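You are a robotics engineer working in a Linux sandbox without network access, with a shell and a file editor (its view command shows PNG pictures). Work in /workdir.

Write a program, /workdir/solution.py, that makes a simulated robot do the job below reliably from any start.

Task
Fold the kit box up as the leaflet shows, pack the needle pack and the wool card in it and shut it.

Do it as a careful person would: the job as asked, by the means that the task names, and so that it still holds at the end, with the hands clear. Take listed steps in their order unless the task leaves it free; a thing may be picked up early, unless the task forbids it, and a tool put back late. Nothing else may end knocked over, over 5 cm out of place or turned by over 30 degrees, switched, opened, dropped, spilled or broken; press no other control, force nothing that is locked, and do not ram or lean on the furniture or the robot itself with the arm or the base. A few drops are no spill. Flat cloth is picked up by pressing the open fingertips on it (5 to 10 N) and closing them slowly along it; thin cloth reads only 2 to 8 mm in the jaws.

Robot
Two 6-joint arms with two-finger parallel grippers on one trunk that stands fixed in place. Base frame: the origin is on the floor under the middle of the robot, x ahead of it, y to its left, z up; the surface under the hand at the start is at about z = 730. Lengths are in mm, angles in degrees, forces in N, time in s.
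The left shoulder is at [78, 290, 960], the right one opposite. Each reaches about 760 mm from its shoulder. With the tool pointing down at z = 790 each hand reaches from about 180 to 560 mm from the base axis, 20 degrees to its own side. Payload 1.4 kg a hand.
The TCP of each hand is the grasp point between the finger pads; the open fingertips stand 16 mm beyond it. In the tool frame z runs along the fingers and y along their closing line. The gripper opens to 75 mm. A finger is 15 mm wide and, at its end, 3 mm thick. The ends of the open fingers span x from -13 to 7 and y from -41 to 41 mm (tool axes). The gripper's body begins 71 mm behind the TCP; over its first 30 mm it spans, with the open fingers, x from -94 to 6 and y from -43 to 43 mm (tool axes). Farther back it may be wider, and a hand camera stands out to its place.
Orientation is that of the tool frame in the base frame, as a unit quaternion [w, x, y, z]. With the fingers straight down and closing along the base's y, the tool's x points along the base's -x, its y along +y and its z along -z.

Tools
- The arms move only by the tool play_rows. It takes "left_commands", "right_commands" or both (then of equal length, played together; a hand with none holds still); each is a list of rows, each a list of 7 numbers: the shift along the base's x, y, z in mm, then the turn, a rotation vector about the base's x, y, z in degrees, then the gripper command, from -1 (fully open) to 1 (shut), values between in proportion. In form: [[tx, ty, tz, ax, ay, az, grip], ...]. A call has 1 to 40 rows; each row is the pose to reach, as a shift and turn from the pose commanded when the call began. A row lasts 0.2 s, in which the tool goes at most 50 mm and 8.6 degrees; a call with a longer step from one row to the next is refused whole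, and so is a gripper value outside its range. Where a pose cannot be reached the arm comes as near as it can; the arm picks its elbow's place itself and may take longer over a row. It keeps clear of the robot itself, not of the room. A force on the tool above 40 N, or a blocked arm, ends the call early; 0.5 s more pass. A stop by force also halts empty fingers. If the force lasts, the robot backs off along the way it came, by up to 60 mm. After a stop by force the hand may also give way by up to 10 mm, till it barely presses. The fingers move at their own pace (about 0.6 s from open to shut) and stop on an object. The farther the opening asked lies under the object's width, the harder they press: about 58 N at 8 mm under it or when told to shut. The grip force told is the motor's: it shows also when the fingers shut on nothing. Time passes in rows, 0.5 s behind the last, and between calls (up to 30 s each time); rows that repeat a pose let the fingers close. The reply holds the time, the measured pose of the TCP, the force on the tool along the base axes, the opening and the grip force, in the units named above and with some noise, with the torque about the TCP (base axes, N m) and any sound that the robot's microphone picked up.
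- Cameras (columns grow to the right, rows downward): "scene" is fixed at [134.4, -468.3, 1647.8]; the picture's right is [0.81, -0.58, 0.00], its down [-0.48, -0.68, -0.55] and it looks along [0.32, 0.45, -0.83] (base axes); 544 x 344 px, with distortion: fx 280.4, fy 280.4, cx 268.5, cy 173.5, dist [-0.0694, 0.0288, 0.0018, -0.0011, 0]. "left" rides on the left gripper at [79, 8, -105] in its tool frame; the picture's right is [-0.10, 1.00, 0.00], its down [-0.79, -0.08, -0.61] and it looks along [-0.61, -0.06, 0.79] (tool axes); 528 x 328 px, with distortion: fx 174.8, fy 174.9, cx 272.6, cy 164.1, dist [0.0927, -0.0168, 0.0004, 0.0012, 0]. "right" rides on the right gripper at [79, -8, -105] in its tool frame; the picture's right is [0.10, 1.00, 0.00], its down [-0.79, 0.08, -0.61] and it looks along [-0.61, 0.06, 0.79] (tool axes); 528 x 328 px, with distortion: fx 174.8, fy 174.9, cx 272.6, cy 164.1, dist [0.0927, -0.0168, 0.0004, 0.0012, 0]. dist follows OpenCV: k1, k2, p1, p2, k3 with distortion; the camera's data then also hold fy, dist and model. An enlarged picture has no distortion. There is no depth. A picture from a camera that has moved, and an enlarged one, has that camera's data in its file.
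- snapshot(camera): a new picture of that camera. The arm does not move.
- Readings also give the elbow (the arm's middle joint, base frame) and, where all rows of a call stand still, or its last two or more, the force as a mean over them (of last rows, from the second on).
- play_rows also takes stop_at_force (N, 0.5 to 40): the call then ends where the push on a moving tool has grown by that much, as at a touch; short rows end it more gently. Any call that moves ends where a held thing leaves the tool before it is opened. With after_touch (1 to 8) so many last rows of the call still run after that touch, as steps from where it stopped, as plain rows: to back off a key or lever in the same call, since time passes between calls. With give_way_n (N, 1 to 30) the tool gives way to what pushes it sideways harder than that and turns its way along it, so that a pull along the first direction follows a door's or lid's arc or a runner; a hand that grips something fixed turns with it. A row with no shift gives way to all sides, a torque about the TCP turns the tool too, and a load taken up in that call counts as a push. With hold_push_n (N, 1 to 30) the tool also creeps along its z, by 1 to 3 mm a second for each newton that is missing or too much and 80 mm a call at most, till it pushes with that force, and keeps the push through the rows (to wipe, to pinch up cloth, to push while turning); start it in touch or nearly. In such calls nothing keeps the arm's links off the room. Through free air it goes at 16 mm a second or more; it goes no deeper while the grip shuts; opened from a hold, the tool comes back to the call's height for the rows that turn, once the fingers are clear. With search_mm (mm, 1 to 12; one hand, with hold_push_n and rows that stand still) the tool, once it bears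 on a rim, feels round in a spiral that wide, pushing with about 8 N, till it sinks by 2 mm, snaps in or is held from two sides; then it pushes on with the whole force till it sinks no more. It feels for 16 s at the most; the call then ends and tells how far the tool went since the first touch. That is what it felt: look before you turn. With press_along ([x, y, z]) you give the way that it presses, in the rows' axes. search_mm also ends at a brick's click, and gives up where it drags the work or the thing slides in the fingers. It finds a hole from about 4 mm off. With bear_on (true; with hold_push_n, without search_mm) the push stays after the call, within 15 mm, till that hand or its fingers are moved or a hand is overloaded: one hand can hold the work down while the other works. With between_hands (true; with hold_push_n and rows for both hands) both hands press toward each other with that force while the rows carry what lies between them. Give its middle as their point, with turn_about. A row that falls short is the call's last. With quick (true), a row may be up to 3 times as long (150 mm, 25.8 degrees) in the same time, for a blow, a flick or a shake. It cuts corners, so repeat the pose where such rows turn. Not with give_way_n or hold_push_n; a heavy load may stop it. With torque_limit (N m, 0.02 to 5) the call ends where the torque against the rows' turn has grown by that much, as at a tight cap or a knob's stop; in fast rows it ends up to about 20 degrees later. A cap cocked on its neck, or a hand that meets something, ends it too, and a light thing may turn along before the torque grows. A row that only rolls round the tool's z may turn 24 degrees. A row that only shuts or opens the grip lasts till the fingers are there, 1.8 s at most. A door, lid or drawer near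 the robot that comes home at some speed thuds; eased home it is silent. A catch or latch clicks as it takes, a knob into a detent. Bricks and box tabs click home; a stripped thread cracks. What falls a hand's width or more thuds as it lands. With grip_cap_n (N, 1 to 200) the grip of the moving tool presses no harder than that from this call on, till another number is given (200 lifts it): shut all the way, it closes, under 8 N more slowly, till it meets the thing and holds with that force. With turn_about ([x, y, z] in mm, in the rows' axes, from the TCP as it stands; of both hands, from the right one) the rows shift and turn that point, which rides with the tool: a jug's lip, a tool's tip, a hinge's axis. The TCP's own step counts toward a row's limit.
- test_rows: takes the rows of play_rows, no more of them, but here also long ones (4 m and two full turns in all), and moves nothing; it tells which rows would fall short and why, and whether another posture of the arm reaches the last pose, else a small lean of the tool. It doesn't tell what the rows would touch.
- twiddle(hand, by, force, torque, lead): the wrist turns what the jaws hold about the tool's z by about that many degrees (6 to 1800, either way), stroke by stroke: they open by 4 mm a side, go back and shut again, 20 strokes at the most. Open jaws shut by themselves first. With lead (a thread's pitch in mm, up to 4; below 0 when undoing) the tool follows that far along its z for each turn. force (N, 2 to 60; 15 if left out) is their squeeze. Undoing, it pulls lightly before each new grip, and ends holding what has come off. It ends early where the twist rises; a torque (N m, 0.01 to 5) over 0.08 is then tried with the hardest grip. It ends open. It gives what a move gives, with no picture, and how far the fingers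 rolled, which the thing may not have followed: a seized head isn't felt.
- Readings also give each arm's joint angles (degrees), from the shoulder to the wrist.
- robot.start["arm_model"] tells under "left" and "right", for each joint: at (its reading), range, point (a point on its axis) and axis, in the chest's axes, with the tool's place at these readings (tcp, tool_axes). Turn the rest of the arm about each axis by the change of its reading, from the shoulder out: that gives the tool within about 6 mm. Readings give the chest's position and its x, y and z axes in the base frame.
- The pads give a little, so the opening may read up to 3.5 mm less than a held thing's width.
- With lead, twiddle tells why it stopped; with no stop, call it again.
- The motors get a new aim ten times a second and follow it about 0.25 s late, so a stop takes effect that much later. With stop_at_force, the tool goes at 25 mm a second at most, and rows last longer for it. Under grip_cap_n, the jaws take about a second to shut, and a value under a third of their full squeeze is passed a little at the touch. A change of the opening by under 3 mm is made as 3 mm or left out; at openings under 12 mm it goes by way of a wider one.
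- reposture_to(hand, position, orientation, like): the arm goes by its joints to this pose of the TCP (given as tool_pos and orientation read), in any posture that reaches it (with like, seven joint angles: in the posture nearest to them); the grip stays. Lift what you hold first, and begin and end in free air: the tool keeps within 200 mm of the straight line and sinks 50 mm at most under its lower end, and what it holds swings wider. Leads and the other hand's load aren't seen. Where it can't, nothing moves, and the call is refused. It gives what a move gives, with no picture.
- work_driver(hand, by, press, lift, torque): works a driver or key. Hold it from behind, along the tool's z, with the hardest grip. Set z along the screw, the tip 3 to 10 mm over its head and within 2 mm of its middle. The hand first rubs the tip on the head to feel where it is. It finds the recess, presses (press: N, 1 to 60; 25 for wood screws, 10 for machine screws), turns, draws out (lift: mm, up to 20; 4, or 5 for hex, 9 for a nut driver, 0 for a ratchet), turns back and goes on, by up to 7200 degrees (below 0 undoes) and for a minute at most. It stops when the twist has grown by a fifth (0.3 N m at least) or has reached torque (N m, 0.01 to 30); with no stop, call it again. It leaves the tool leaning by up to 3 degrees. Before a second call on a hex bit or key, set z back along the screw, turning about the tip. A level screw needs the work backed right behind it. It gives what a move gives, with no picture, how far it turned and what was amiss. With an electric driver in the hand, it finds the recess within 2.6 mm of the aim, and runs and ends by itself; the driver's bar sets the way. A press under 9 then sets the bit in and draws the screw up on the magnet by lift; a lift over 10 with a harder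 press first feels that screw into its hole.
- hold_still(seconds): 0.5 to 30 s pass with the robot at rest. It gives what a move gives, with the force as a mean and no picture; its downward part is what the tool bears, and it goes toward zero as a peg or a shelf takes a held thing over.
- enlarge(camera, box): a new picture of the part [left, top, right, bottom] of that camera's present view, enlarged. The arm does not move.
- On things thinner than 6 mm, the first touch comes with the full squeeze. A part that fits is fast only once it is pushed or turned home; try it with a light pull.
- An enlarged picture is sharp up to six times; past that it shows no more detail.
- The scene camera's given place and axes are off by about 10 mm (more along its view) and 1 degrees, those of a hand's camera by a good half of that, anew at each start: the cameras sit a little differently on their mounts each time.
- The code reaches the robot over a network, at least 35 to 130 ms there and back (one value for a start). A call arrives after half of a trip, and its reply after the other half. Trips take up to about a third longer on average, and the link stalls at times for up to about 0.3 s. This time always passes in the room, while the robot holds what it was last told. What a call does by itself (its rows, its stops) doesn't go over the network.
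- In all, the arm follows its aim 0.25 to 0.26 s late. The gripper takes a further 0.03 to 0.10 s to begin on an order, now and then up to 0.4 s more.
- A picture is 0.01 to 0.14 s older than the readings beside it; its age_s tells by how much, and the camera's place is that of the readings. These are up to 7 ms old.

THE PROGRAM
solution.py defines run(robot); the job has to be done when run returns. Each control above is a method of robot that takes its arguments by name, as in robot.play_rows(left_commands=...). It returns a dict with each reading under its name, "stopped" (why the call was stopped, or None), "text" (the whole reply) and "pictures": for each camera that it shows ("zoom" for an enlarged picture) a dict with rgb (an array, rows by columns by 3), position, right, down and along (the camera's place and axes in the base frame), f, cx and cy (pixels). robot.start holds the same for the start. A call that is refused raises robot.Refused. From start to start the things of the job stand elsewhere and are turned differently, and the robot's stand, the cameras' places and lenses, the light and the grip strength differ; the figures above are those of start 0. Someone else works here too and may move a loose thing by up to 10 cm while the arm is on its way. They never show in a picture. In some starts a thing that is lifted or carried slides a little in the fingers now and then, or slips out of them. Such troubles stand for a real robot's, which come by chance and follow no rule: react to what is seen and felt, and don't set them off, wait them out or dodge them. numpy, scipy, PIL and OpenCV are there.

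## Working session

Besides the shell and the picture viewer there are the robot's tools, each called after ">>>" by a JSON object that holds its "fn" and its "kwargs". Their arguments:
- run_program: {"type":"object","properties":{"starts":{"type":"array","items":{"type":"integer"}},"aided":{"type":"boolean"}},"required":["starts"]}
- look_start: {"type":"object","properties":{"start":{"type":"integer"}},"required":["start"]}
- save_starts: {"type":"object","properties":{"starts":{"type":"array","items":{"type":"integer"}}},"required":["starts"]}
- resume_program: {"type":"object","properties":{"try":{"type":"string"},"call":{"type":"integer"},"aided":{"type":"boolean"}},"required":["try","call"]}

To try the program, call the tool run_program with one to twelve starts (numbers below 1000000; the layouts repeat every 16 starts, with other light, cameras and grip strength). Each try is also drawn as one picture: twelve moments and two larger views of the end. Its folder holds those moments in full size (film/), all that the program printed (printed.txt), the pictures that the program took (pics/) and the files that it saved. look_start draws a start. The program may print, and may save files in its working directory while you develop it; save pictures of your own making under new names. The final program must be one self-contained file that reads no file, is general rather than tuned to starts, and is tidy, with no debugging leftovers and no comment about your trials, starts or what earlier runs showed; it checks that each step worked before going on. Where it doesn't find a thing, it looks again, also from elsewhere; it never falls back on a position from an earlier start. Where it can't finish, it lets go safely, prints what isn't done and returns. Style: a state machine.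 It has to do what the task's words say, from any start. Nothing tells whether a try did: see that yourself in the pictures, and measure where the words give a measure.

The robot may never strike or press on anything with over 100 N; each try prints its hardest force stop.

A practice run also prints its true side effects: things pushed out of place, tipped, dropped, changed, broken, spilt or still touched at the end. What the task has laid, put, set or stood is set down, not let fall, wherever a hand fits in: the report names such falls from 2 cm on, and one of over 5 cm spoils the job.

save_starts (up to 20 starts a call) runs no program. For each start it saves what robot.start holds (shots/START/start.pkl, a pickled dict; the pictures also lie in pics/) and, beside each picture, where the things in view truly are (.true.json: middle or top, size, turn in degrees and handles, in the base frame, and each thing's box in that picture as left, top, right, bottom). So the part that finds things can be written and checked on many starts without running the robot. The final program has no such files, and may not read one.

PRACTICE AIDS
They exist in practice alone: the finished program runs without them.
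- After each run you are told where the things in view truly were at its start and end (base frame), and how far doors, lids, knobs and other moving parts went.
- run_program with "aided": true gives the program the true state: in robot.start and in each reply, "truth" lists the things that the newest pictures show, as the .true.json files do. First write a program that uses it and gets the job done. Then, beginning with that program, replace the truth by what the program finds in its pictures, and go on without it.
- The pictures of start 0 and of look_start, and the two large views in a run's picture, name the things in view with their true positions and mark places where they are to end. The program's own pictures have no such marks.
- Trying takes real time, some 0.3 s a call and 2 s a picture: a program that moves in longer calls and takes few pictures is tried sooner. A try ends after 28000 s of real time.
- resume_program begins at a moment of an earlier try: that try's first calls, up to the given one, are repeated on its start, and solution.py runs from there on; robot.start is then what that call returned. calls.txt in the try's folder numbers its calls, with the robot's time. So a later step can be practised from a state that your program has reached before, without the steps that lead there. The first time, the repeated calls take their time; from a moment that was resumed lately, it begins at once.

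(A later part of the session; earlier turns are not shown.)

```bash
cd /workdir && cat src/a_geom.py src/c_box.py; cat sm.py; tail -n 60 solution.py
```

```text
"""Fold the kit box, pack the needle pack and the wool card in it, and shut it.

The hand cameras are first calibrated on the flat blank. From then on a hinged model of the box is laid into their
pictures after every fold, and a state machine picks the next step from the measured crease angles. The joints are
soft, so forces are exerted by commanding the arm beyond its aim by what the joints give.
"""
import copy
import re
from collections import Counter, namedtuple
from functools import cached_property
from itertools import product

import cv2
import numpy as np
from scipy.linalg import block_diag
from scipy.ndimage import map_coordinates
from scipy.optimize import least_squares
from scipy.spatial.distance import cdist
from scipy.spatial.transform import Rotation

X, Y, Z = np.eye(3)
TABLE = 730.0
HANDS = ("left", "right")


class Trouble(Exception):
    """A step cannot be done or has not worked."""


# ---------------------------------------------------------------- geometry

def vec(*values):
    return np.array(values, float)


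def unit(v):
    return np.asarray(v, float) / np.linalg.norm(v)


def turn(rotvec):
    """Rotation matrix of a rotation vector in degrees."""
    x, y, z = np.radians(rotvec)
    angle = np.sqrt(x * x + y * y + z * z)
    if angle < 1e-12:
        return np.eye(3)
    k = np.array([[0, -z, y], [z, 0, -x], [-y, x, 0]]) / angle
    return np.eye(3) + np.sin(angle) * k + (1 - np.cos(angle)) * k @ k


def rotvec(R):
    return np.degrees(Rotation.from_matrix(R).as_rotvec())


def tool_axes(along, camera_side):
    """Tool orientation with the fingers along one direction and the camera's side toward another."""
    z = unit(along)
    x = unit(camera_side - z * (camera_side @ z))
    return np.column_stack([x, np.cross(z, x), z])


def cosd(angle):
    return np.cos(np.radians(angle))


def sind(angle):
    return np.sin(np.radians(angle))


def asind(value):
    return np.degrees(np.arcsin(np.clip(value, -1, 1)))


def heading(angle):
    return vec(np.cos(np.radians(angle)), np.sin(np.radians(angle)), 0)


def bearing(v):
    return np.degrees(np.arctan2(v[1], v[0]))


def wrapped(angle):
    return (angle + 180) % 360 - 180


# ---------------------------------------------------------------- arm kinematics

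JOINT_RANGE = vec([-148, 173], [-88, 118], [2, 175], [-88, 88], [2, 178], [-118, 118])
UPPER_ARM, FOREARM, FOREARM_BEND, WRIST_LINK = 264.0, 252.24, 13.76, 73.5
WRIST_IN_TOOL = vec(-44, 0, -166.5)
STIFFNESS = vec(70, 68, 68, 9.6, 9.6, 9.6)          # N m per radian
FRICTION_LAG = vec(0.15, 0.65, 0.55, 0.4, 0.38, 0.35)  # degrees
BASE_PLAY = 0.13                                   # degrees, in the first joint


def other(hand):
    return HANDS[1 - HANDS.index(hand)]


def arm_foot(hand):
    return vec(60, 300 if hand == "left" else -300, 960)


def joint_room(q):
    return min(np.min(q - JOINT_RANGE[:, 0]), np.min(JOINT_RANGE[:, 1] - q))


def forward(hand, q):
    """Tool pose and the points shoulder, elbow, first and second wrist joint."""
    sign = -1 if hand == "left" else 1
    out = heading(sign * q[0])

    def link(angle):
        return out * np.sin(np.radians(angle)) + Z * np.cos(np.radians(angle))

    pitch = q[1] + q[2] + q[3]
    shoulder = arm_foot(hand) + 20 * out
    elbow = shoulder + UPPER_ARM * link(q[1])
    wrist = elbow + FOREARM * link(q[1] + q[2] - FOREARM_BEND)
    centre = wrist + WRIST_LINK * link(pitch)
    axis = link(pitch - 90)
    R = np.column_stack([-axis, vec(-out[1], out[0], 0), link(pitch)])
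    R = turn(axis * sign * (90 - q[4])) @ R @ turn(Z * sign * q[5])
    return centre - R @ WRIST_IN_TOOL, R, (shoulder, elbow, wrist, centre)


def inverse(hand, p, R):
    """Joint angles for a tool pose, and the room left to the nearest limit (degrees or mm)."""
    sign = -1 if hand == "left" else 1
    centre = p + R @ WRIST_IN_TOOL - arm_foot(hand)
    swing = bearing(centre)
    out = heading(swing)

    def link(angle):
        return out * np.sin(np.radians(angle)) + Z * np.cos(np.radians(angle))

    z = R[:, 2]
    pitch = np.degrees(np.arctan2(z @ out, z[2])) % 360
    wrist = centre - WRIST_LINK * link(pitch) - 20 * out
    reach = np.linalg.norm(wrist)
    bend = np.arccos(np.clip((reach ** 2 - UPPER_ARM ** 2 - FOREARM ** 2) / (2 * UPPER_ARM * FOREARM), -1, 1))
    q2 = np.degrees(np.arctan2(wrist @ out, wrist[2])
                    - np.arctan2(FOREARM * np.sin(bend), UPPER_ARM + FOREARM * np.cos(bend)))
    q3 = np.degrees(bend) + FOREARM_BEND
    axis = link(pitch - 90)
    side = np.degrees(np.arctan2(np.cross(link(pitch), z) @ axis, link(pitch) @ z))
    roll = (turn(axis * side) @ np.column_stack([-axis, vec(-out[1], out[0], 0), link(pitch)])).T @ R
    q = vec(sign * swing, q2, q3, pitch - q2 - q3, 90 - sign * side,
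            sign * np.degrees(np.arctan2(roll[1, 0], roll[0, 0])))
    return q, min(joint_room(q), UPPER_ARM + FOREARM - reach)


def give(hand, q, point, force):
    """How far the joints give (degrees) when a point of the tool exerts a force."""
    sign = -1 if hand == "left" else 1
    p, R, (shoulder, elbow, wrist, centre) = forward(hand, q)
    level = heading(sign * q[0] + 90)
    axes = vec(sign * Z, level, level, level, sign * np.cross(level, unit(centre - wrist)), sign * R[:, 2])
    levers = p + R @ point - vec(arm_foot(hand), shoulder, elbow, wrist, centre, centre)
    return np.degrees((axes * np.cross(levers, force)).sum(1) / 1000 / STIFFNESS)


HAND_CAMERA = vec(79, 0, -105)
FINGER_BALLS = vec((0, 2, 10, 7), (-10, 4, -12, 16), (-14, 10, -48, 22), (-50, 10, -48, 22), (-72, 3, -60, 24))
PALM_BALLS = vec((-18, 25, -86, 30), (-18, -25, -86, 30), (-70, 25, -86, 32), (-70, -25, -86, 32),
                 (-44, 0, -125, 38), (*HAND_CAMERA, 25), (40, 0, -100, 12))


def cover(p, R, points, width):
    """Balls (x, y, z, radius) that cover a hand and, with the last five, its wrist and forearm."""
    finger = FINGER_BALLS + (0, width / 2, 0, 0)
    balls = np.vstack([finger, finger * (1, -1, 1, 1), PALM_BALLS])
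    balls[:, :3] = p + balls[:, :3] @ R.T
    _, elbow, wrist, centre = points
    return np.vstack([balls, (*centre, 70), (*wrist, 68), *[(*(wrist + (elbow - wrist) * t), 50) for t in (0.3, 0.6, 1)]])


def bulk(hand, aim):
    return cover(aim.tcp, aim.R, forward(hand, inverse(hand, aim.tcp, aim.R)[0])[2], aim.width)


def gap(one, two):
    return np.min(cdist(one[:, :3], two[:, :3]) - one[:, 3:] - two[:, 3])


def trunk_gap(hand, balls):
    """How far an arm keeps from the trunk's beam and from its own shoulder."""
    beam = np.hypot(np.maximum(balls[:, 0] - 165, 0), np.maximum(abs(balls[:, 2] - 815) - 27, 0))
    return min(np.min(beam - np.minimum(balls[:, 3], 48)), gap(balls[:-5], vec((*(arm_foot(hand) - 15 * Z), 68))))


def read_pose(reply, hand):
    w, x, y, z = reply[hand + "_orientation"]
    return vec(*reply[hand + "_tool_pos"]), Rotation.from_quat([x, y, z, w]).as_matrix()


# ---------------------------------------------------------------- the box

CARD = 3.0


def mirrored(outline):
    return [(-u, v) for u, v in outline[::-1]]


_SIDE = [(86.5, -73.4), (137.5, -73.4), (137.5, 73.4), (86.5, 73.4)]
_FRONT_EAR = [(89.8, -132.3), (126, -132.3), (135.7, -113), (135.7, -73.4), (89.8, -73.4)]
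_BACK_EAR = [(90, 73.4), (136, 73.4), (136, 111.3), (125.7, 131), (90, 131)]
_WING = [(82, 133.5), (83.3, 133.5), (91.3, 135.4), (99.5, 141), (107.6, 150.4), (116.6, 163.8), (125.3, 180.3),
         (125.6, 246.6), (82, 263.4)]
_INNER = [(30, -182), (32, -184.9), (63.5, -184.9), (65, -182), (80.5, -182), (83.8, -134.5)]

# name: parent, a point on the crease, the way out from the crease, outline; all on the flat blank,
# with u across it and v toward the lid
PANELS = {
    "floor": (None, (0, 0), (0, 1), [(-86.5, -76.5), (86.5, -76.5), (86.5, 76.5), (-86.5, 76.5)]),
    "left side": ("floor", (-86.5, 0), (-1, 0), mirrored(_SIDE)),
    "right side": ("floor", (86.5, 0), (1, 0), _SIDE),
    "left front ear": ("left side", (-113, -73.4), (0, -1), mirrored(_FRONT_EAR)),
    "right front ear": ("right side", (113, -73.4), (0, -1), _FRONT_EAR),
    "left back ear": ("left side", (-113, 73.4), (0, 1), mirrored(_BACK_EAR)),
    "right back ear": ("right side", (113, 73.4), (0, 1), _BACK_EAR),
    "front wall": ("floor", (0, -76.5), (0, -1), [(-88.2, -127.5), (88.2, -127.5), (88.2, -76.5), (-88.2, -76.5)]),
    "wall top": ("front wall", (0, -127.5), (0, -1),
                 [(-84.2, -134.5), (84.2, -134.5), (84.2, -127.5), (-84.2, -127.5)]),
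    "inner wall": ("wall top", (0, -134.5), (0, -1), _INNER + mirrored(_INNER)),
    "back wall": ("floor", (0, 76.5), (0, 1), [(-86.5, 76.5), (86.5, 76.5), (86.5, 127.5), (-86.5, 127.5)]),
    "lid": ("back wall", (0, 127.5), (0, 1), [(-83.3, 127.5), (83.3, 127.5), (83.3, 270.5), (-83.3, 270.5)]),
    "left lid wing": ("lid", (-82, 213), (-1, 0), mirrored(_WING)),
    "right lid wing": ("lid", (82, 213), (1, 0), _WING),
    "lid flap": ("lid", (0, 270.5), (0, 1), [(-77.4, 270.5), (77.4, 270.5), (66, 312.5), (-66, 312.5)]),
}
CREASES = list(PANELS)[1:]
FRONT = ["front wall", "wall top", "inner wall"]
LOCKED = dict.fromkeys(FRONT, 90)
SHUT = {"back wall": 88, "lid": 93, "lid flap": 86}
GAPING = {"back wall": 45, "lid": 40, "lid flap": 74}


def _rim():
    """Points round every panel: panel number, place, and the outward normal, on the flat blank."""
    rows = []
    for index, (_, _, _, outline) in enumerate(PANELS.values()):
        corners = vec(*outline)
        sense = np.sign(cv2.contourArea(corners.astype("f4"), True))
        for a, b in zip(corners, np.roll(corners, -1, 0)):
            count, (du, dv) = int(np.linalg.norm(b - a) / 5) + 1, unit(b - a) * sense
            rows += [(index, *(a + (b - a) * i / count), 0, dv * (i > 0), -du * (i > 0), 0) for i in range(count)]
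    rows = vec(*rows)
    return rows[:, 0].astype(int), rows[:, 1:4], rows[:, 4:]


def _faces():
    """Points across every panel: panel number and place on the flat blank."""
    rows = vec(*[(index, u, v, 0) for index, (_, _, _, outline) in enumerate(PANELS.values())
                 for u in range(-132, 133, 12) for v in range(-180, 313, 12)
                 if cv2.pointPolygonTest(np.float32(outline), (u, v), False) > 0])
    return rows[:, 0].astype(int), rows[:, 1:]


RIM_PANEL, RIM, RIM_NORMAL = _rim()
FACE_PANEL, FACE = _faces()


def springback(peak):
    """The angle at which a crease comes to rest after it was bent to a peak."""
    return max(0.0, 0.62 * (peak - 12))


class Crease:
    """A crease in space: a point on it, the way its flap would lie unfolded, and its parent's inner normal."""

    def __init__(self, point, out, up, length, angle):
        self.point, self.out, self.up, self.length, self.angle = point, out, up, length, angle

    def radial(self, angle):
        return self.out * cosd(angle) + self.up * sind(angle)

    def normal(self, angle):
        return self.up * cosd(angle) - self.out * sind(angle)

    def at(self, angle, radius):
        return self.point + radius * self.radial(angle)

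    def face(self, angle, radius):
        """A point on the outer face of the flap."""
        return self.at(angle, radius) - CARD / 2 * self.normal(angle)


class Box:
    """Where the blank lies and how far each crease is folded."""

    def __init__(self, x, y, yaw, angles=None):
        self.x, self.y, self.yaw = x, y, yaw
        self.angles = dict(angles or {name: 0.0 for name in CREASES})

    def but(self, angles):
        return Box(self.x, self.y, self.yaw, {**self.angles, **angles})

    @property
    def back(self):
        return heading(self.yaw + 90)

    @property
    def away(self):
        return heading(self.yaw) * np.sign(cosd(self.yaw))

    def pair(self, part):
        """The names of the two panels of a kind, the one farther from the robot first."""
        return [f"{side} {part}" for side in (("right", "left") if cosd(self.yaw) > 0 else ("left", "right"))]

    def toward(self, goal, share):
        return Box(self.x + (goal.x - self.x) * share, self.y + (goal.y - self.y) * share,
                   self.yaw + wrapped(goal.yaw - self.yaw) * share, self.angles)

    def place(self, away, back, up=0.0):
        """A point counted from the floor's middle: away from the robot, toward the lid, and up from the table."""
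        return vec(self.x, self.y, TABLE + up) + away * self.away + back * self.back

    @cached_property
    def frames(self):
        """For each panel the turn and shift that take flat blank points (u, v, 0) into the base frame."""
        frames = {}
        for name, (parent, point, (du, dv), _) in PANELS.items():
            if parent is None:
                frames[name] = turn(Z * self.yaw), vec(self.x, self.y, TABLE + CARD / 2)
                continue
            R, t = frames[parent]
            fold, pivot = turn(vec(dv, -du, 0) * self.angles[name]), vec(*point, 0)
            frames[name] = R @ fold, t + R @ (pivot - fold @ pivot)
        return frames

    def placed(self, panels, points):
        R, t = (np.array(part)[panels] for part in zip(*self.frames.values()))
        return np.einsum("nij,nj->ni", R, points) + t

    @cached_property
    def rim(self):
        """The rim points in space, their outward normals, and the normals of their panels."""
        points = self.placed(RIM_PANEL, RIM)
        return points, self.placed(RIM_PANEL, RIM + RIM_NORMAL) - points, self.placed(RIM_PANEL, RIM + Z) - points

    @cached_property
    def cloud(self):
        """Points all over the card."""
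        return np.vstack([self.rim[0], self.placed(FACE_PANEL, FACE)])

    @cached_property
    def standing(self):
        """The points of the card that stand above the table."""
        return self.cloud[self.cloud[:, 2] > TABLE + 12]

    def middle(self, name):
        return self.rim[0][RIM_PANEL == list(PANELS).index(name)].mean(0)

    def crease(self, name, shift=(0, 0, 0)):
        parent, point, out, outline = PANELS[name]
        R, t = self.frames[parent]
        length = 47.5 if name == "inner wall" else max((vec(*corner) - point) @ out for corner in outline)
        return Crease(t + R @ vec(*point, 0) + shift, R @ vec(*out, 0), R[:, 2], length, self.angles[name])

    def flap(self, name, shift=(0, 0, 0)):
        """A level crease, with its flap's angle counted from the table."""
        crease, out = self.crease(name, shift), turn(Z * self.yaw) @ vec(*PANELS[name][2], 0)
        radial = crease.radial(crease.angle)
        slope = (np.degrees(np.arctan2(radial[2], radial @ out)) + 30) % 360 - 30
        return Crease(crease.point, out, Z, crease.length, slope)
import sys,glob,re,collections
# sm.py RUN : short account of each try
for d in sorted(glob.glob(f'/workdir/runs/{sys.argv[1]}*'),key=lambda d:int(d.split('start')[-1])):
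    L=open(d+'/log.txt').read().split('\n');out=[];st=None;c=collections.Counter();errs=[];qs=[]
    def flush():
        if st: out.append(st[:5]+':'+','.join(f'{k}{v if v>1 else ""}' for k,v in c.items()))
        c.clear()
    T=[]
    for l in L:
        w=l.split()
        if not w: continue
        if w[0]=='==': flush();st=w[1] if w[1] not in('find_blank','calibrate','find_things') else None
        elif w[0]=='stroke': c[w[1]]+=1
        elif w[0] in('slide','sweep_side','fold_ear','pull_front','bend_wall_top','lock_front','lift_lid','sweep_lid','shut_lid','shove','transfer'): c[w[0][:3]+w[0].partition('_')[2][:1]]+=1
        elif w[0]=='TROUBLE':
            m=re.match(r".*?\(['\"](.*?)['\"]\).*?\[(.*)\]",l);T.append((m.group(1)[:38]+'@'+'/'.join(x.strip(" '") for x in m.group(2).split(',') if not x.strip(" '").startswith(('w:','move','play')))) if m else l[:150])
        elif w[0]=='NOTE':
            k='blk' if 'blocked' in l else 'F40' if '40 N' in l else 'body' if 'body' in l else 'click'*l.count('click')+('P' if 'press' in l else '') if 'click' in l else 'thud' if 'thud' in l else 'note';c[k]+=1
        elif w[0]=='see':
            m=re.search(r'err\[(.*?)\]',l)
            if m: errs.append([float(x) for x in m.group(1).split()])
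            qs.append(float(re.search(r' q([\d.]+)',l).group(1)))
        elif w[0]=='edge': out.append('edge'+w[1][:3])
        elif w[0]=='inside' and 'False' in l: c['OUT']+=1
    flush()
    import numpy as np
    e=np.array(errs) if errs else np.zeros((1,3))
    print(d.split('/')[-1],' '.join(out),'| err',np.median(e,0)[:2].round(),'sd',e.std(0)[:2].round(1),'q',min(qs or [0]))
    for t,n in collections.Counter(T).items(): print('    T',n,t)
    print('   ',[l for l in L if l.startswith('END')][-1][:230] if any(l.startswith('END') for l in L) else 'NO END '+L[-2][:100])
wrap(Job,'calibrate',lambda s,r,c:log('  edge',s.table_edge,'far',round(s.far_limit),r,vec(s.box.x,s.box.y,s.box.yaw),tstr()))
def plain(o):
    if isinstance(o,(Aim,Arm,Box,View)): return ('OBJ',type(o).__name__,{k:plain(v) for k,v in vars(o).items() if k not in('frames','rim','cloud','standing','rgb','light','tint','things','table','card')})
    if isinstance(o,Patch): return ('PATCH',tuple(o))
    if type(o) is dict: return {k:plain(v) for k,v in o.items()}
    return o
def unplain(o):
    if type(o) is tuple and len(o) and isinstance(o[0],str):
        if o[0]=='PATCH': return Patch(*o[1])
        x=globals()[o[1]].__new__(globals()[o[1]]);vars(x).update(unplain(o[2]));return x
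    if type(o) is dict: return {k:unplain(v) for k,v in o.items()}
    return o
class Stop(BaseException): pass
STOP_AT=None;MAXV={};CHANGE=lambda s:None
def state_hook(name):
    f=getattr(Job,name)
    def w(s):
        if s.visits[name]==1: log(f'== {name} #{getattr(s,"calls",0)} t={getattr(s,"now",0)} real={_time.time()-T0:.0f}',tstr())
        if name not in('find_blank','calibrate','find_things','make_room') and not MOCK:
            pickle.dump((plain({k:v for k,v in vars(s).items() if k not in('robot','calibration','survey','last')}),dict(TRUTH)),open(f'st_{s.now:.1f}.pkl','wb'));vlog('STATE',name,s.calls,s.now)
        if name==STOP_AT or s.visits[name]>MAXV.get(name,99): raise Stop
        try: return f(s)
        except Exception as e:
            log('  TROUBLE',repr(e),[f'{x.name}:{x.lineno}' for x in traceback.extract_tb(e.__traceback__)][1:]);raise
    setattr(Job,name,w)
for _n in STATES: state_hook(_n)
T0=_time.time()
def run(robot):
    global JOB
    JOB=job=Job(Spy(robot));TRUTH.update(things(robot.start));t=robot.start['time_s']
    if t>0:
        for f in sorted([f for f in glob.glob('/workdir/runs/*/st_*.pkl') if abs(float(f.split('st_')[-1][:-4])-t)<1.5],key=lambda f:(round(abs(float(f.split('st_')[-1][:-4])-t),1),f)):
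            d,T=pickle.load(open(f,'rb'));d=unplain(d)
            if max(np.linalg.norm(d['arms'][h].reading[0]-robot.start[h+'_tool_pos']) for h in HANDS)<2: break
        else: raise RuntimeError(f'no state for {t}')
        vars(job).update(d);TRUTH.update(T);job.visits.clear();log('resumed',f)
        for h in HANDS: job.framing[h].arm=job.arms[h];vars(job.arms[h]).setdefault('unsure',False)
        try: CHANGE(job)
        except SystemExit: return
    try: job.run()
    except Stop: pass
    log('END',job.state,f'#{job.calls} t={job.now} real={_time.time()-T0:.0f}',tstr(),*[(TRUTH[n]['centre'],TRUTH[n]['yaw']) for n in THINGS if n in TRUTH and not MOCK])

def make_room(s):
    for name in SLOTS:
        for rep in range(2):
            patch=s.locate(name,[s.loose[name].place]);hand='left' if patch.place[1]>0 else 'right'
            pick=best([(m,p) for m,_,p in takings(name,patch) if s.arms[hand].room([p,p.but(100*Z)])>4],'x')
            ok=s.take_up(hand,name,pick);log('  take',name,ok,s.arms[hand].width,TRUTH.get(name,{}).get('centre'))
            if ok:
                s.carrying=[vec(0,0,0,1)];up=pick.but(80*Z,width=0);far=s.arms[hand].reachable(up.but(0.6*(s.box.place(0,0)-pick.place)))
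                try:
                    for k in range(2): s.move(hand,up,far,stride=40);s.move(hand,up,stride=40);log('   w',s.arms[hand].width)
                    s.move(hand,pick.but(10*Z,width=0),pick.but(width=0),stride=12)
                except Trouble as e: log('  TROUBLE',e,s.last['text'][:300])
                s.carrying=[]
            s.set_free(hand,name)
        s.locate(name,[s.loose[name].place])
    raise Stop
Job.make_room=make_room
```

```bash
cd /workdir && for n in 32 33 34 35 36 37 38 39 40 41 42 43; do echo "--- $n"; grep -v "calib\|==" runs/087_start$n/log.txt | cut -c1-170; done | head -230
```

```text
--- 32
  edge 300.0 far 680 find_things [513.   40.    3.4] [518, 38] 3.0 t0 
  found wool card [589.3 424.4] 131 [-2.7  1.4  0.3] calls 5
  found needle pack [ 572.5 -266.6] 137 [-3.5  0.4  0.1] calls 2
  see l (514,38,4) err[-4.2  0.   0.5] q1.00/199/1
  found needle pack [ 572.7 -266.6] 137 [-3.3  0.4  0.2] calls 2
  take needle pack True 35.0 [575.0, -268.0, 740.0]
   w 35.0
   w 35.0
  found needle pack [ 571.4 -270.7] 137 [-3.6 -0.7  0.1] calls 2
  take needle pack True 35.0 [572.0, -272.0, 740.0]
   w 35.0
   w 35.0
  found needle pack [ 569.9 -273.4] 137 [-3.1 -0.4  0.4] calls 2
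  found wool card [585.6 427.2] 131 [-6.4  4.2  0.1] calls 3
  take wool card True 50.5 [594.0, 425.0, 739.0]
   w 50.5
   w 50.5
  found wool card [588.5 425.6] 131 [-2.5  2.6  0.1] calls 3
  take wool card True 50.5 [593.0, 426.0, 739.0]
   w 50.5
   w 50.5
  found wool card [585.3 429.2] 132 [-5.7  4.2  0.6] calls 2
END make_room #132 t=263.0 real=153 [518, 38] 3.0 t0  ([591.0, 425.0, 739.0], 131.0) ([573.0, -273.0, 740.0], -43.0)
--- 33
  edge 205.0 far 607 find_things [406.6   0.4  30.4] [404, 8] 32.0 t0 
  found wool card [456.9 322.1] 86 [11.9 -7.9 -1.9] calls 3
  found needle pack [ 503.1 -300. ] 32 [ -2.9 -10.   -1.9] calls 3
  see l (407,-2,30) err[  2.6 -10.3  -1.6] q1.00/122/1
  found needle pack [ 503.6 -300. ] 32 [ -2.4 -10.   -2.1] calls 2
  take needle pack True 35.0 [507.0, -291.0, 740.0]
   w 35.0
   w 35.0
  found needle pack [ 503.9 -300.9] 32 [ -2.1 -10.9  -2.1] calls 3
  take needle pack True 35.0 [506.0, -290.0, 740.0]
   w 35.0
   w 35.0
  found needle pack [ 505.4 -302.1] 31 [ -2.6 -11.1  -1.7] calls 3
  found wool card [456.7 322.2] 86 [11.7 -7.8 -2. ] calls 3
  take wool card True 50.5 [443.0, 330.0, 739.0]
   w 50.5
   w 50.5
  found wool card [453.7 322. ] 86 [11.7 -8.  -1.9] calls 2
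  take wool card True 50.5 [438.0, 330.0, 739.0]
   w 50.5
   w 50.5
  found wool card [449.  326.1] 86 [11.  -7.9 -1.4] calls 2
END make_room #118 t=252.4 real=153 [404, 8] 32.0 t0  ([438.0, 334.0, 739.0], -93.0) ([508.0, -291.0, 740.0], -147.0)
--- 34
  edge 200.0 far 591 find_things [401.8 -99.   17.9] [402, -105] 17.0 t0 
  NOTE overlook/travel:1031  left hand out of reach, approached as far as the arm can: row 6 (row 6: the arm would meet the other arm; shor
  NOTE overlook/travel:1034  left hand out of reach, approached as far as the arm can: row 1 (row 1: the arm would meet the other arm; shor
  TROUBLE Trouble('a move fell short') ['find_things:1738', 'w:2047', 'locate:1753', 'overlook:1746', 'travel:1034', 'move:360', 'move_both:369', 'play:407']
  NOTE park/travel:1031  left hand out of reach, approached as far as the arm can: row 1 (row 1: the arm would meet the other arm; shor
  found wool card [510.4 279.6] 18 [-3.6  8.6  0.2] calls 4
  found needle pack [ 507.5 -369.9] 64 [6.5 7.1 0.2] calls 2
  see l (404,-100,18) err[1.6 5.4 1. ] q1.00/157/1
  found needle pack [ 507.6 -369.6] 64 [6.6 7.4 0.4] calls 2
  take needle pack True 35.0 [503.0, -378.0, 740.0]
   w 35.0
   w 35.0
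  found needle pack [ 506.9 -369.9] 65 [5.9 7.1 0.9] calls 2
  take needle pack True 35.0 [508.0, -380.0, 740.0]
   w 35.0
   w 35.0
  found needle pack [ 510.3 -372.3] 66 [6.3 6.7 0.5] calls 2
  found wool card [510.8 279.4] 19 [-3.2  8.4  0.6] calls 3
  take wool card True 50.7 [515.0, 268.0, 739.0]
   w 50.3
   w 50.3
  found wool card [512.4 277.5] 18 [-3.6  7.5  0.1] calls 3
  take wool card True 50.3 [517.0, 267.0, 739.0]
   w 50.3
   w 50.3
  found wool card [513.2 278.6] 19 [-2.8  7.6  1. ] calls 3
END make_room #138 t=284.8 real=167 [402, -105] 17.0 t0  ([516.0, 271.0, 739.0], -162.0) ([504.0, -379.0, 740.0], -115.0)
--- 35
  edge 310.0 far 714 find_things [508.3 -42.9 140.9] [504, -41] 141.0 t0 
  found wool card [547.1 312.6] 174 [ 5.1 -2.4 -0.9] calls 3
  found needle pack [ 512.7 -382.1] 147 [ 4.7 -2.1 -0.6] calls 2
  see r (508,-42,141) err[ 4. -1. -0.] q1.00/121/1
  found needle pack [ 512.2 -382.3] 148 [ 4.2 -2.3 -0.4] calls 2
  take needle pack True 35.1 [508.0, -380.0, 740.0]
   w 35.1
   w 35.1
  found needle pack [ 513.  -385.2] 147 [ 5.  -3.2 -1. ] calls 3
  take needle pack True 35.1 [508.0, -383.0, 740.0]
   w 35.1
   w 35.1
  found needle pack [ 513.9 -388.7] 147 [ 4.9 -2.7 -0.1] calls 3
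  found wool card [547.6 312.6] 174 [ 5.6 -2.4 -1.4] calls 3
  take wool card True 50.3 [541.0, 311.0, 739.0]
   w 49.9
   w 49.9
  found wool card [547.7 310.5] 174 [ 6.7 -2.5 -0.3] calls 3
  take wool card True 50.3 [541.0, 309.0, 739.0]
   w 50.3
   w 50.3
  found wool card [547.6 308.7] 173 [ 5.6 -3.3 -0.5] calls 3
END make_room #124 t=260.6 real=161 [504, -41] 141.0 t0  ([542.0, 312.0, 739.0], 174.0) ([509.0, -386.0, 740.0], -33.0)
--- 36
  edge 200.0 far 601 find_things [408.2  23.   21.3] [415, 18] 20.0 t0 
  found wool card [420.1 406.3] 17 [-10.9   5.3   1. ] calls 3
  found needle pack [ 498.2 -229.4] 61 [-3.8  8.6  0.9] calls 2
  see l (408,21,21) err[-6.8  3.2  1.2] q0.98/128/1
  found needle pack [ 497.9 -229.4] 61 [-4.1  8.6  0.7] calls 2
  take needle pack True 35.1 [501.0, -238.0, 740.0]
   w 35.1
   w 35.1
  found needle pack [ 499.  -231.1] 61 [-3.   6.9  0.6] calls 4
  take needle pack True 34.9 [503.0, -239.0, 740.0]
   w 34.9
   w 34.9
  found needle pack [ 499.8 -234.2] 60 [-3.2  6.8  0. ] calls 4
  found wool card [420.  406.2] 17 [-11.    5.2   1.2] calls 3
  take wool card True 50.4 [432.0, 398.0, 739.0]
   w 50.4
   w 50.4
  found wool card [420.9 406.1] 17 [-11.1   6.1   0.2] calls 3
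  take wool card True 50.6 [433.0, 397.0, 739.0]
   w 50.4
   w 50.4
  found wool card [422.5 404.7] 17 [-10.5   5.7   1.1] calls 3
END make_room #129 t=291.3 real=166 [415, 18] 20.0 t0  ([433.0, 399.0, 739.0], 16.0) ([503.0, -241.0, 740.0], 60.0)
--- 37
  edge 205.0 far 580 find_things [408.3 195.6 174.2] [406, 194] 174.0 t0 
  found wool card [431.8 489.1] 71 [ 1.8  3.1 -0.1] calls 3
  found needle pack [ 485.  -218.7] 29 [ 1.  -0.7  0.4] calls 3
  see r (409,195,174) err[3.4 0.7 0.1] q0.97/128/1
  found needle pack [ 484.4 -218.5] 29 [ 0.4 -0.5  0.4] calls 2
  take needle pack True 35.1 [483.0, -217.0, 740.0]
   w 35.1
   w 35.1
  found needle pack [ 486.1 -220.1] 29 [ 1.1 -1.1  0.2] calls 3
  take needle pack True 35.1 [484.0, -219.0, 740.0]
   w 35.1
   w 35.1
  found needle pack [ 486.5 -219.2] 29 [ 1.5 -1.2  0.4] calls 3
  found wool card [432.  489.2] 71 [2.  3.2 0.1] calls 3
  take wool card True 50.6 [429.0, 486.0, 739.0]
   w 50.6
   w 50.6
  found wool card [431.2 491.5] 71 [2.2 3.5 0. ] calls 4
  take wool card True 50.4 [431.0, 487.0, 739.0]
   w 50.4
   w 50.4
  found wool card [431.6 492.9] 71 [ 2.6  3.9 -0.4] calls 4
END make_room #128 t=286.6 real=169 [406, 194] 174.0 t0  ([429.0, 489.0, 739.0], 71.0) ([485.0, -218.0, 740.0], 29.0)
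--- 38
  edge 205.0 far 539 find_things [373.7 129.8  -2.3] [375, 128] -3.0 t0 
  found wool card [489.9 500.7] 15 [-0.1  3.7  0.7] calls 2
  found needle pack [ 471.6 -205.5] 64 [-0.4  0.5  0.7] calls 3
  see l (374,129,-2) err[-0.9  1.   0.6] q0.98/197/1
  found needle pack [ 472.4 -205.2] 63 [0.4 0.8 0.4] calls 2
  take needle pack True 35.0 [471.0, -205.0, 740.0]
   w 35.0
   w 35.0
  found needle pack [ 470.8 -205.6] 63 [-0.2  1.4  0.4] calls 2
  take needle pack True 35.1 [468.0, -206.0, 740.0]
   w 35.1
   w 35.1
  found needle pack [ 469.7 -208.5] 63 [ 0.7 -0.5  0.3] calls 4
  found wool card [490.1 500.7] 14 [0.1 3.7 0.5] calls 2
  take wool card True 50.5 [489.0, 498.0, 739.0]
   w 50.5
   w 50.5
  found wool card [489.1 504.4] 15 [ 0.1  4.4 -0.1] calls 3
  take wool card True 50.5 [488.0, 503.0, 739.0]
   w 50.5
   w 50.5
  found wool card [486.6 508.5] 15 [0.6 4.5 0.3] calls 3
END make_room #119 t=279.5 real=165 [375, 128] -3.0 t0  ([486.0, 504.0, 739.0], -165.0) ([469.0, -208.0, 740.0], -117.0)
--- 39
  edge 260.0 far 611 find_things [444.  -25.2  -3.4] [437, -26] -3.0 t0 
  found wool card [496.3 360.6] 173 [ 8.3  2.6 -0.2] calls 3
  found needle pack [ 564.9 -330.1] 102 [ 4.9 -0.1 -0.1] calls 3
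  see l (446,-26,-3) err[ 9.   0.3 -0.5] q1.00/155/1
  found needle pack [ 564.5 -331.1] 102 [ 4.5 -1.1 -0.2] calls 2
  take needle pack True 34.9 [566.0, -328.0, 740.0]
   w 34.9
   w 34.9
  found needle pack [ 567.2 -333.8] 101 [ 5.2 -2.8 -0.5] calls 4
  take needle pack True 35.0 [561.0, -332.0, 740.0]
   w 34.9
   w 34.9
  found needle pack [ 567.7 -338.5] 101 [ 5.7 -2.5 -0.5] calls 4
  found wool card [495.8 360.8] 172 [ 7.8  2.8 -0.6] calls 3
  take wool card True 50.5 [488.0, 361.0, 739.0]
   w 50.5
   w 50.5
  found wool card [498.7 364.8] 172 [ 8.7  2.8 -0.6] calls 3
  take wool card True 50.5 [491.0, 365.0, 739.0]
   w 50.5
   w 50.5
  found wool card [501.4 372.6] 173 [ 8.4  2.6 -0.5] calls 3
END make_room #128 t=277.2 real=162 [437, -26] -3.0 t0  ([493.0, 370.0, 739.0], -7.0) ([562.0, -336.0, 740.0], 102.0)
--- 40
  edge 365.0 far 699 find_things [ 523.8   64.1 -174. ] [512, 70] -173.0 t0 
  found wool card [594.3 346.1] 105 [16.3 -5.9 -1.1] calls 3
  found needle pack [ 667.6 -335. ] 149 [ 8.6 -9.  -0.7] calls 3
  see r (524,66,-174) err[12.1 -4.5 -1.2] q0.99/171/1
  found needle pack [ 669.5 -336.3] 149 [ 10.5 -10.3  -1.1] calls 4
  take needle pack False 0.0 [723.0, -266.0, 740.0]
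  found needle pack [ 734.8 -277.3] 155 [ 11.8 -11.3  -1.4] calls 14
  found needle pack [ 733.2 -276.8] 155 [ 10.2 -10.8  -1.4] calls 13
  found needle pack [ 736.1 -280. ] 154 [ 13.1 -14.   -1.9] calls 3
  found needle pack [ 733.4 -276. ] 155 [ 10.4 -10.   -1.1] calls 13
  found needle pack [ 734.5 -276.5] 155 [ 11.5 -10.5  -1. ] calls 11
  found needle pack [ 733.3 -275.6] 155 [10.3 -9.6 -0.6] calls 13
  found needle pack [ 736.6 -280. ] 154 [ 13.6 -14.   -1.6] calls 3
  found needle pack [ 734.8 -276.7] 155 [ 11.8 -10.7  -1. ] calls 11
END make_room #181 t=461.4 real=235 [512, 70] -173.0 t0  ([578.0, 352.0, 739.0], -74.0) ([723.0, -266.0, 740.0], 156.0)
--- 41
  edge 150.0 far 569 find_things [364.4  73.   35.2] [368, 71] 35.0 t0 
  NOTE overlook/travel:1031  left hand out of reach, approached as far as the arm can: row 8 (row 8: the arm would meet the other arm; shor
  NOTE overlook/travel:1034  left hand out of reach, approached as far as the arm can: row 1 (row 1: the arm would meet the other arm; shor
  found wool card [461.9 477.7] 154 [-4.1  5.7  0.3] calls 4
  found needle pack [ 398.8 -232.5] 172 [-1.2  1.5 -0.5] calls 3
  see l (367,71,35) err[-0.9 -0.5  0. ] q0.99/158/1
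  found needle pack [ 399.1 -232.6] 172 [-0.9  1.4 -0.7] calls 2
  take needle pack True 34.9 [400.0, -235.0, 740.0]
   w 34.9
   w 34.9
  found needle pack [ 400.6 -235.9] 172 [-1.4  1.1 -0. ] calls 3
  take needle pack True 34.9 [401.0, -237.0, 740.0]
   w 34.9
   w 34.9
  found needle pack [ 402.6 -237.1] 172 [-1.4  0.9  0.2] calls 3
  found wool card [462.  477.9] 154 [-4.   5.9  0.5] calls 3
  take wool card True 50.6 [464.0, 469.0, 739.0]
```

```bash
cd /workdir && ls runs/087_start40 | grep -v "^p0\|^st_" ; cat runs/087_start40/printed.txt | head; python3 sm.py 085; for n in 41 42 43; do echo "--- $n"; grep "take\|TROUBLE\|NOTE" runs/087_start$n/log.txt | cut -c1-170; done
```

```text
calls.txt
calls_log.txt
film
film.png
log.txt
pics
printed.txt
solution.py
While making room for the blank: no way was found to x.
While making room for the blank: no way was found to x.
While making room for the blank: no way was found to x.
While making room for the blank: no way was found to x.
While making room for the blank: no way was found to x.
While making room for the blank: no way was found to x.
While making room for the blank: no way was found to x.
While making room for the blank: no way was found to x.
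Not done: making room for the blank, folding the sides up, folding the ears in, folding the front wall up, folding the wall top over, locking the inner wall, folding the wings and the flap of the lid, folding the back wall up, packing the box, shutting the lid
085_start17 edge210 make_:sho sides:sli4,rs6,swes2,ls5 ears:sli2,fole4 front:iw3,pulf wall_:benw inner:clickclick,locf lid_c:sli2,rlw4,blk,llw3,lf3 back_:note,lifl,swel pack:tra2 shut:shul | err [ 2. -7.] sd [1.8 1.5] q 0.87
    T 1 the robot stopped a move@lid_creases:1897/stroke:1321
    END None #1060 t=2230.6 real=1122 [400, -29] 5.0 t0 bw=88 fw=90 iw=97 lbe=90 lfe=90 llw=88 ls=90 l=95 lf=85 rbe=90 rfe=90 rlw=88 rs=90 wt=82 ([402.0, -44.0, 742.0], -175.0) ([396.0, 11.0, 743.0], -177.0)
085_start20 edge195 make_:sho sides:sli3,rs6,swes2,ls5,F40 ears:fole4,sli front:iw4,pulf wall_:benw inner:clickclick,locf lid_c:rlw4,blk,sli3,llw4,lf4 back_:lifl,swel pack:tra2 shut:shul | err [-6.  8.] sd [1.2 1.7] q 0.89
    T 1 the robot stopped a move@sides:1834/stroke:1321
    T 1 the robot stopped a move@lid_creases:1897/stroke:1321
    END None #1100 t=2307.1 real=1187 [409, -49] 4.0 t0 bw=88 fw=90 iw=97 lbe=90 lfe=90 llw=88 ls=90 l=95 lf=85 rbe=90 rfe=90 rlw=88 rs=90 wt=82 ([410.0, -62.0, 742.0], 4.0) ([410.0, -8.0, 743.0], 2.0)
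085_start22 edge205 make_:sho sides:rs5,blk2,sli4,swes2,ls5 ears:sli2,fole4 front:iw3,pulf wall_:benw inner:clickclick,locf lid_c:rlw4,sli,llw4,lf4 back_:note,lifl,swel pack:tra2 shut:shul | err [ 1. -1.] sd [1.2 1.3] q 0.87
    T 2 the robot stopped a move@sides:1834/stroke:1321
    END None #1014 t=2098.3 real=1105 [407, -56] 3.0 t0 bw=88 fw=90 iw=96 lbe=90 lfe=90 llw=90 ls=90 l=94 lf=86 rbe=90 rfe=90 rlw=97 rs=90 wt=83 ([409.0, -72.0, 742.0], -177.0) ([405.0, -16.0, 743.0], -178.0)
085_start23 edge260 make_: sides:sli4,rs5,swes2,ls6,F40 ears:sli2,fole4 front:iw2,pulf wall_:benw inner:clickclick,locf lid_c:sli4,rlw4,blk,llw3,lf3 back_:lifl,swel pack:tra2 shut:shul | err [ 4. -0.] sd [1.1 1.2] q 0.85
    T 1 the robot stopped a move@sides:1834/stroke:1321
    T 1 the robot stopped a move@lid_creases:1897/stroke:1323
    END None #1066 t=2178.6 real=1123 [405, -31] 4.0 t0 bw=88 fw=90 iw=97 lbe=90 lfe=90 llw=88 ls=90 l=95 lf=85 rbe=90 rfe=90 rlw=88 rs=90 wt=82 ([408.0, -50.0, 742.0], 4.0) ([406.0, 8.0, 743.0], -177.0)
085_start24 edge365 make_: sides:sli2,ls6,F403,blk,swes2,rs4 ears:sli2,fole4 front:iw2,pulf wall_:benw inner:clickclick,locf lid_c:llw4,blk2,sli3,rlw4,lf3 back_:lifl,swel pack:tra2 shut:shul | err [12. -2.] sd [1.7 1.6] q 0.75
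    T 2 the robot stopped a move@sides:1834/stroke:1321
    T 2 the robot stopped a move@sides:1831/arrange_for:1824/arrange:1814/slide:1272
    T 2 the robot stopped a move@lid_creases:1897/stroke:1321
    END None #1086 t=2269.1 real=1130 [411, 32] 176.0 t0 bw=88 fw=90 iw=95 lbe=90 lfe=90 llw=88 ls=90 l=95 lf=85 rbe=90 rfe=90 rlw=90 rs=90 wt=84 ([413.0, 54.0, 742.0], -3.0) ([410.0, -2.0, 743.0], 176.0)
085_start25 edge155 make_:sho sides:sli4,rs4,swes2,ls11,F406 ears:sli2,fole4 front:iw3,pulf wall_:benw inner:clickclick,locf lid_c:rlw4,blk2,sli2,llw4,lf4 back_:note,lifl,swel pack:tra2 shut:shul | err [-1.  1.] sd [1.3 1.3] q 0.85
    T 6 the robot stopped a move@sides:1834/stroke:1321
    T 2 the robot stopped a move@lid_creases:1897/stroke:1321
    END None #1153 t=2347.0 real=1245 [401, -48] 4.0 t0 bw=88 fw=90 iw=96 lbe=89 lfe=90 llw=90 ls=90 l=92 lf=88 rbe=90 rfe=90 rlw=89 rs=90 wt=83 ([399.0, -66.0, 742.0], -176.0) ([395.0, -10.0, 743.0], 4.0)
085_start26 edge310 make_: sides:sli3,rs5,swes2,ls4 ears:sli2,fole4 front:iw2,pulf wall_:benw inner:clickclick,locf lid_c:sli4,rlw4,llw4,lf4 back_:lifl,swel pack:tra2 shut:shul | err [7. 7.] sd [1.3 1.6] q 0.81
    END None #1048 t=2106.8 real=1150 [414, -33] 4.0 t0 bw=88 fw=90 iw=97 lbe=90 lfe=90 llw=88 ls=90 l=94 lf=86 rbe=91 rfe=90 rlw=95 rs=90 wt=82 ([413.0, -54.0, 742.0], 3.0) ([410.0, 3.0, 743.0], 3.0)
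085_start27 edge195 make_: sides:sli4,rs5,blk,swes2,ls6 ears:sli2,fole4 front:iw2,pulf wall_:benw inner:clickclick,locf lid_c:rlw6,blk3,sli4,llw4,note,lf4 back_:lifl,swel pack:tra2 shut:shul | err [-8. 10.] sd [1.1 1.3] q 0.88
    T 1 the robot stopped a move@sides:1834/stroke:1321
    T 2 the robot stopped a move@lid_creases:1897/stroke:1321
    T 1 the robot stopped a move@lid_creases:1897/stroke:1323
    T 1 the robot stopped a move@lid_creases:1897/stroke:1325
    END None #1186 t=2365.7 real=1214 [415, -43] 0.0 t0 bw=88 fw=90 iw=98 lbe=90 lfe=90 llw=91 ls=90 l=94 lf=85 rbe=90 rfe=90 rlw=97 rs=90 wt=81 ([412.0, -60.0, 742.0], 0.0) ([415.0, -5.0, 743.0], 179.0)
085_start28 edge260 make_: sides:sli2,rs5,swes2,F40,ls5 ears:sli,fole4 front:sli,iw4,pulf wall_:benw inner:clickclick,locf lid_c:rlw5,F40,sli3,blk,llw3,lf3 back_:note,lifl,swel pack:tra2 shut:shul | err [ 6. -1.] sd [1.2 1.3] q 0.9
    T 1 the robot stopped a move@sides:1831/arrange_for:1824/arrange:1814/slide:1281
    T 1 the robot stopped a move@lid_creases:1897/stroke:1321
    T 1 the robot stopped a move@lid_creases:1897/stroke:1323
    END None #1085 t=2284.5 real=1211 [411, -51] 3.0 t0 bw=88 fw=90 iw=96 lbe=90 lfe=90 llw=88 ls=90 l=95 lf=85 rbe=90 rfe=90 rlw=97 rs=90 wt=83 ([414.0, -71.0, 742.0], 3.0) ([408.0, -16.0, 743.0], -178.0)
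085_start29 edge200 make_: sides:sli2,rs5,swes2,ls5,F40 ears:sli2,fole4 front:iw2,pulf wall_:benw inner:clickclick,locf lid_c:rlw4,llw3,lf3 back_:lifl,swel pack:tra2 shut:shul | err [-3. -4.] sd [1.3 1. ] q 0.89
    T 1 the robot stopped a move@sides:1834/stroke:1321
    END None #924 t=1914.6 real=987 [408, -47] 3.0 t0 bw=88 fw=90 iw=97 lbe=90 lfe=90 llw=88 ls=90 l=94 lf=85 rbe=90 rfe=90 rlw=94 rs=90 wt=82 ([412.0, -65.0, 742.0], -178.0) ([407.0, -8.0, 743.0], 3.0)
085_start30 edge300 make_:sho sides:sli4,rs6,blk,swes2,ls5 ears:sli,fole4 front:iw2,pulf wall_:benw inner:clickclick,locf lid_c:rlw4,blk,sli3,llw5,lf4 back_:note,lifl,swel pack:tra2 shut:shul | err [-5. -3.] sd [1.6 1.3] q 0.79
    T 1 the robot stopped a move@sides:1834/stroke:1321
    T 1 the robot stopped a move@lid_creases:1897/stroke:1321
    END None #1101 t=2277.3 real=1151 [413, -25] 4.0 t0 bw=88 fw=90 iw=96 lbe=90 lfe=90 llw=91 ls=90 l=95 lf=85 rbe=90 rfe=90 rlw=88 rs=90 wt=84 ([415.0, -42.0, 742.0], 4.0) ([414.0, 15.0, 743.0], 3.0)
085_start31 edge245 make_:sho sides:body,sli5,rs5,swes2,ls5,note ears:fole4,sli front:iw3,pulf wall_:benw inner:clickclick,locf lid_c:rlw4,sli,llw4,lf4 back_:lifl,swel pack:tra2 shut:F40,shul | err [-6.  1.] sd [1.8 1.2] q 0.73
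    T 1 the robot stopped a move@shut:1977/shut_lid:1568/step:1554
    END None #1087 t=2162.9 real=1154 [403, -36] 3.0 t0 bw=88 fw=90 iw=85 lbe=90 lfe=90 llw=89 ls=90 l=95 lf=85 rbe=90 rfe=90 rlw=90 rs=90 wt=94 ([410.0, -55.0, 742.0], 3.0) ([398.0, 0.0, 743.0], 3.0)
--- 41
  NOTE overlook/travel:1031  left hand out of reach, approached as far as the arm can: row 8 (row 8: the arm would meet the other arm; shor
  NOTE overlook/travel:1034  left hand out of reach, approached as far as the arm can: row 1 (row 1: the arm would meet the other arm; shor
  take needle pack True 34.9 [400.0, -235.0, 740.0]
  take needle pack True 34.9 [401.0, -237.0, 740.0]
  take wool card True 50.6 [464.0, 469.0, 739.0]
  take wool card True 50.6 [463.0, 469.0, 739.0]
--- 42
  take needle pack True 36.9 [585.0, -294.0, 740.0]
  take needle pack True 36.6 [585.0, -298.0, 740.0]
  take wool card True 50.6 [602.0, 354.0, 739.0]
  take wool card True 50.5 [601.0, 357.0, 739.0]
--- 43
  take needle pack True 35.0 [476.0, -303.0, 740.0]
  take needle pack True 35.0 [469.0, -305.0, 740.0]
  take wool card True 50.6 [449.0, 362.0, 739.0]
  take wool card True 50.6 [444.0, 364.0, 739.0]
```

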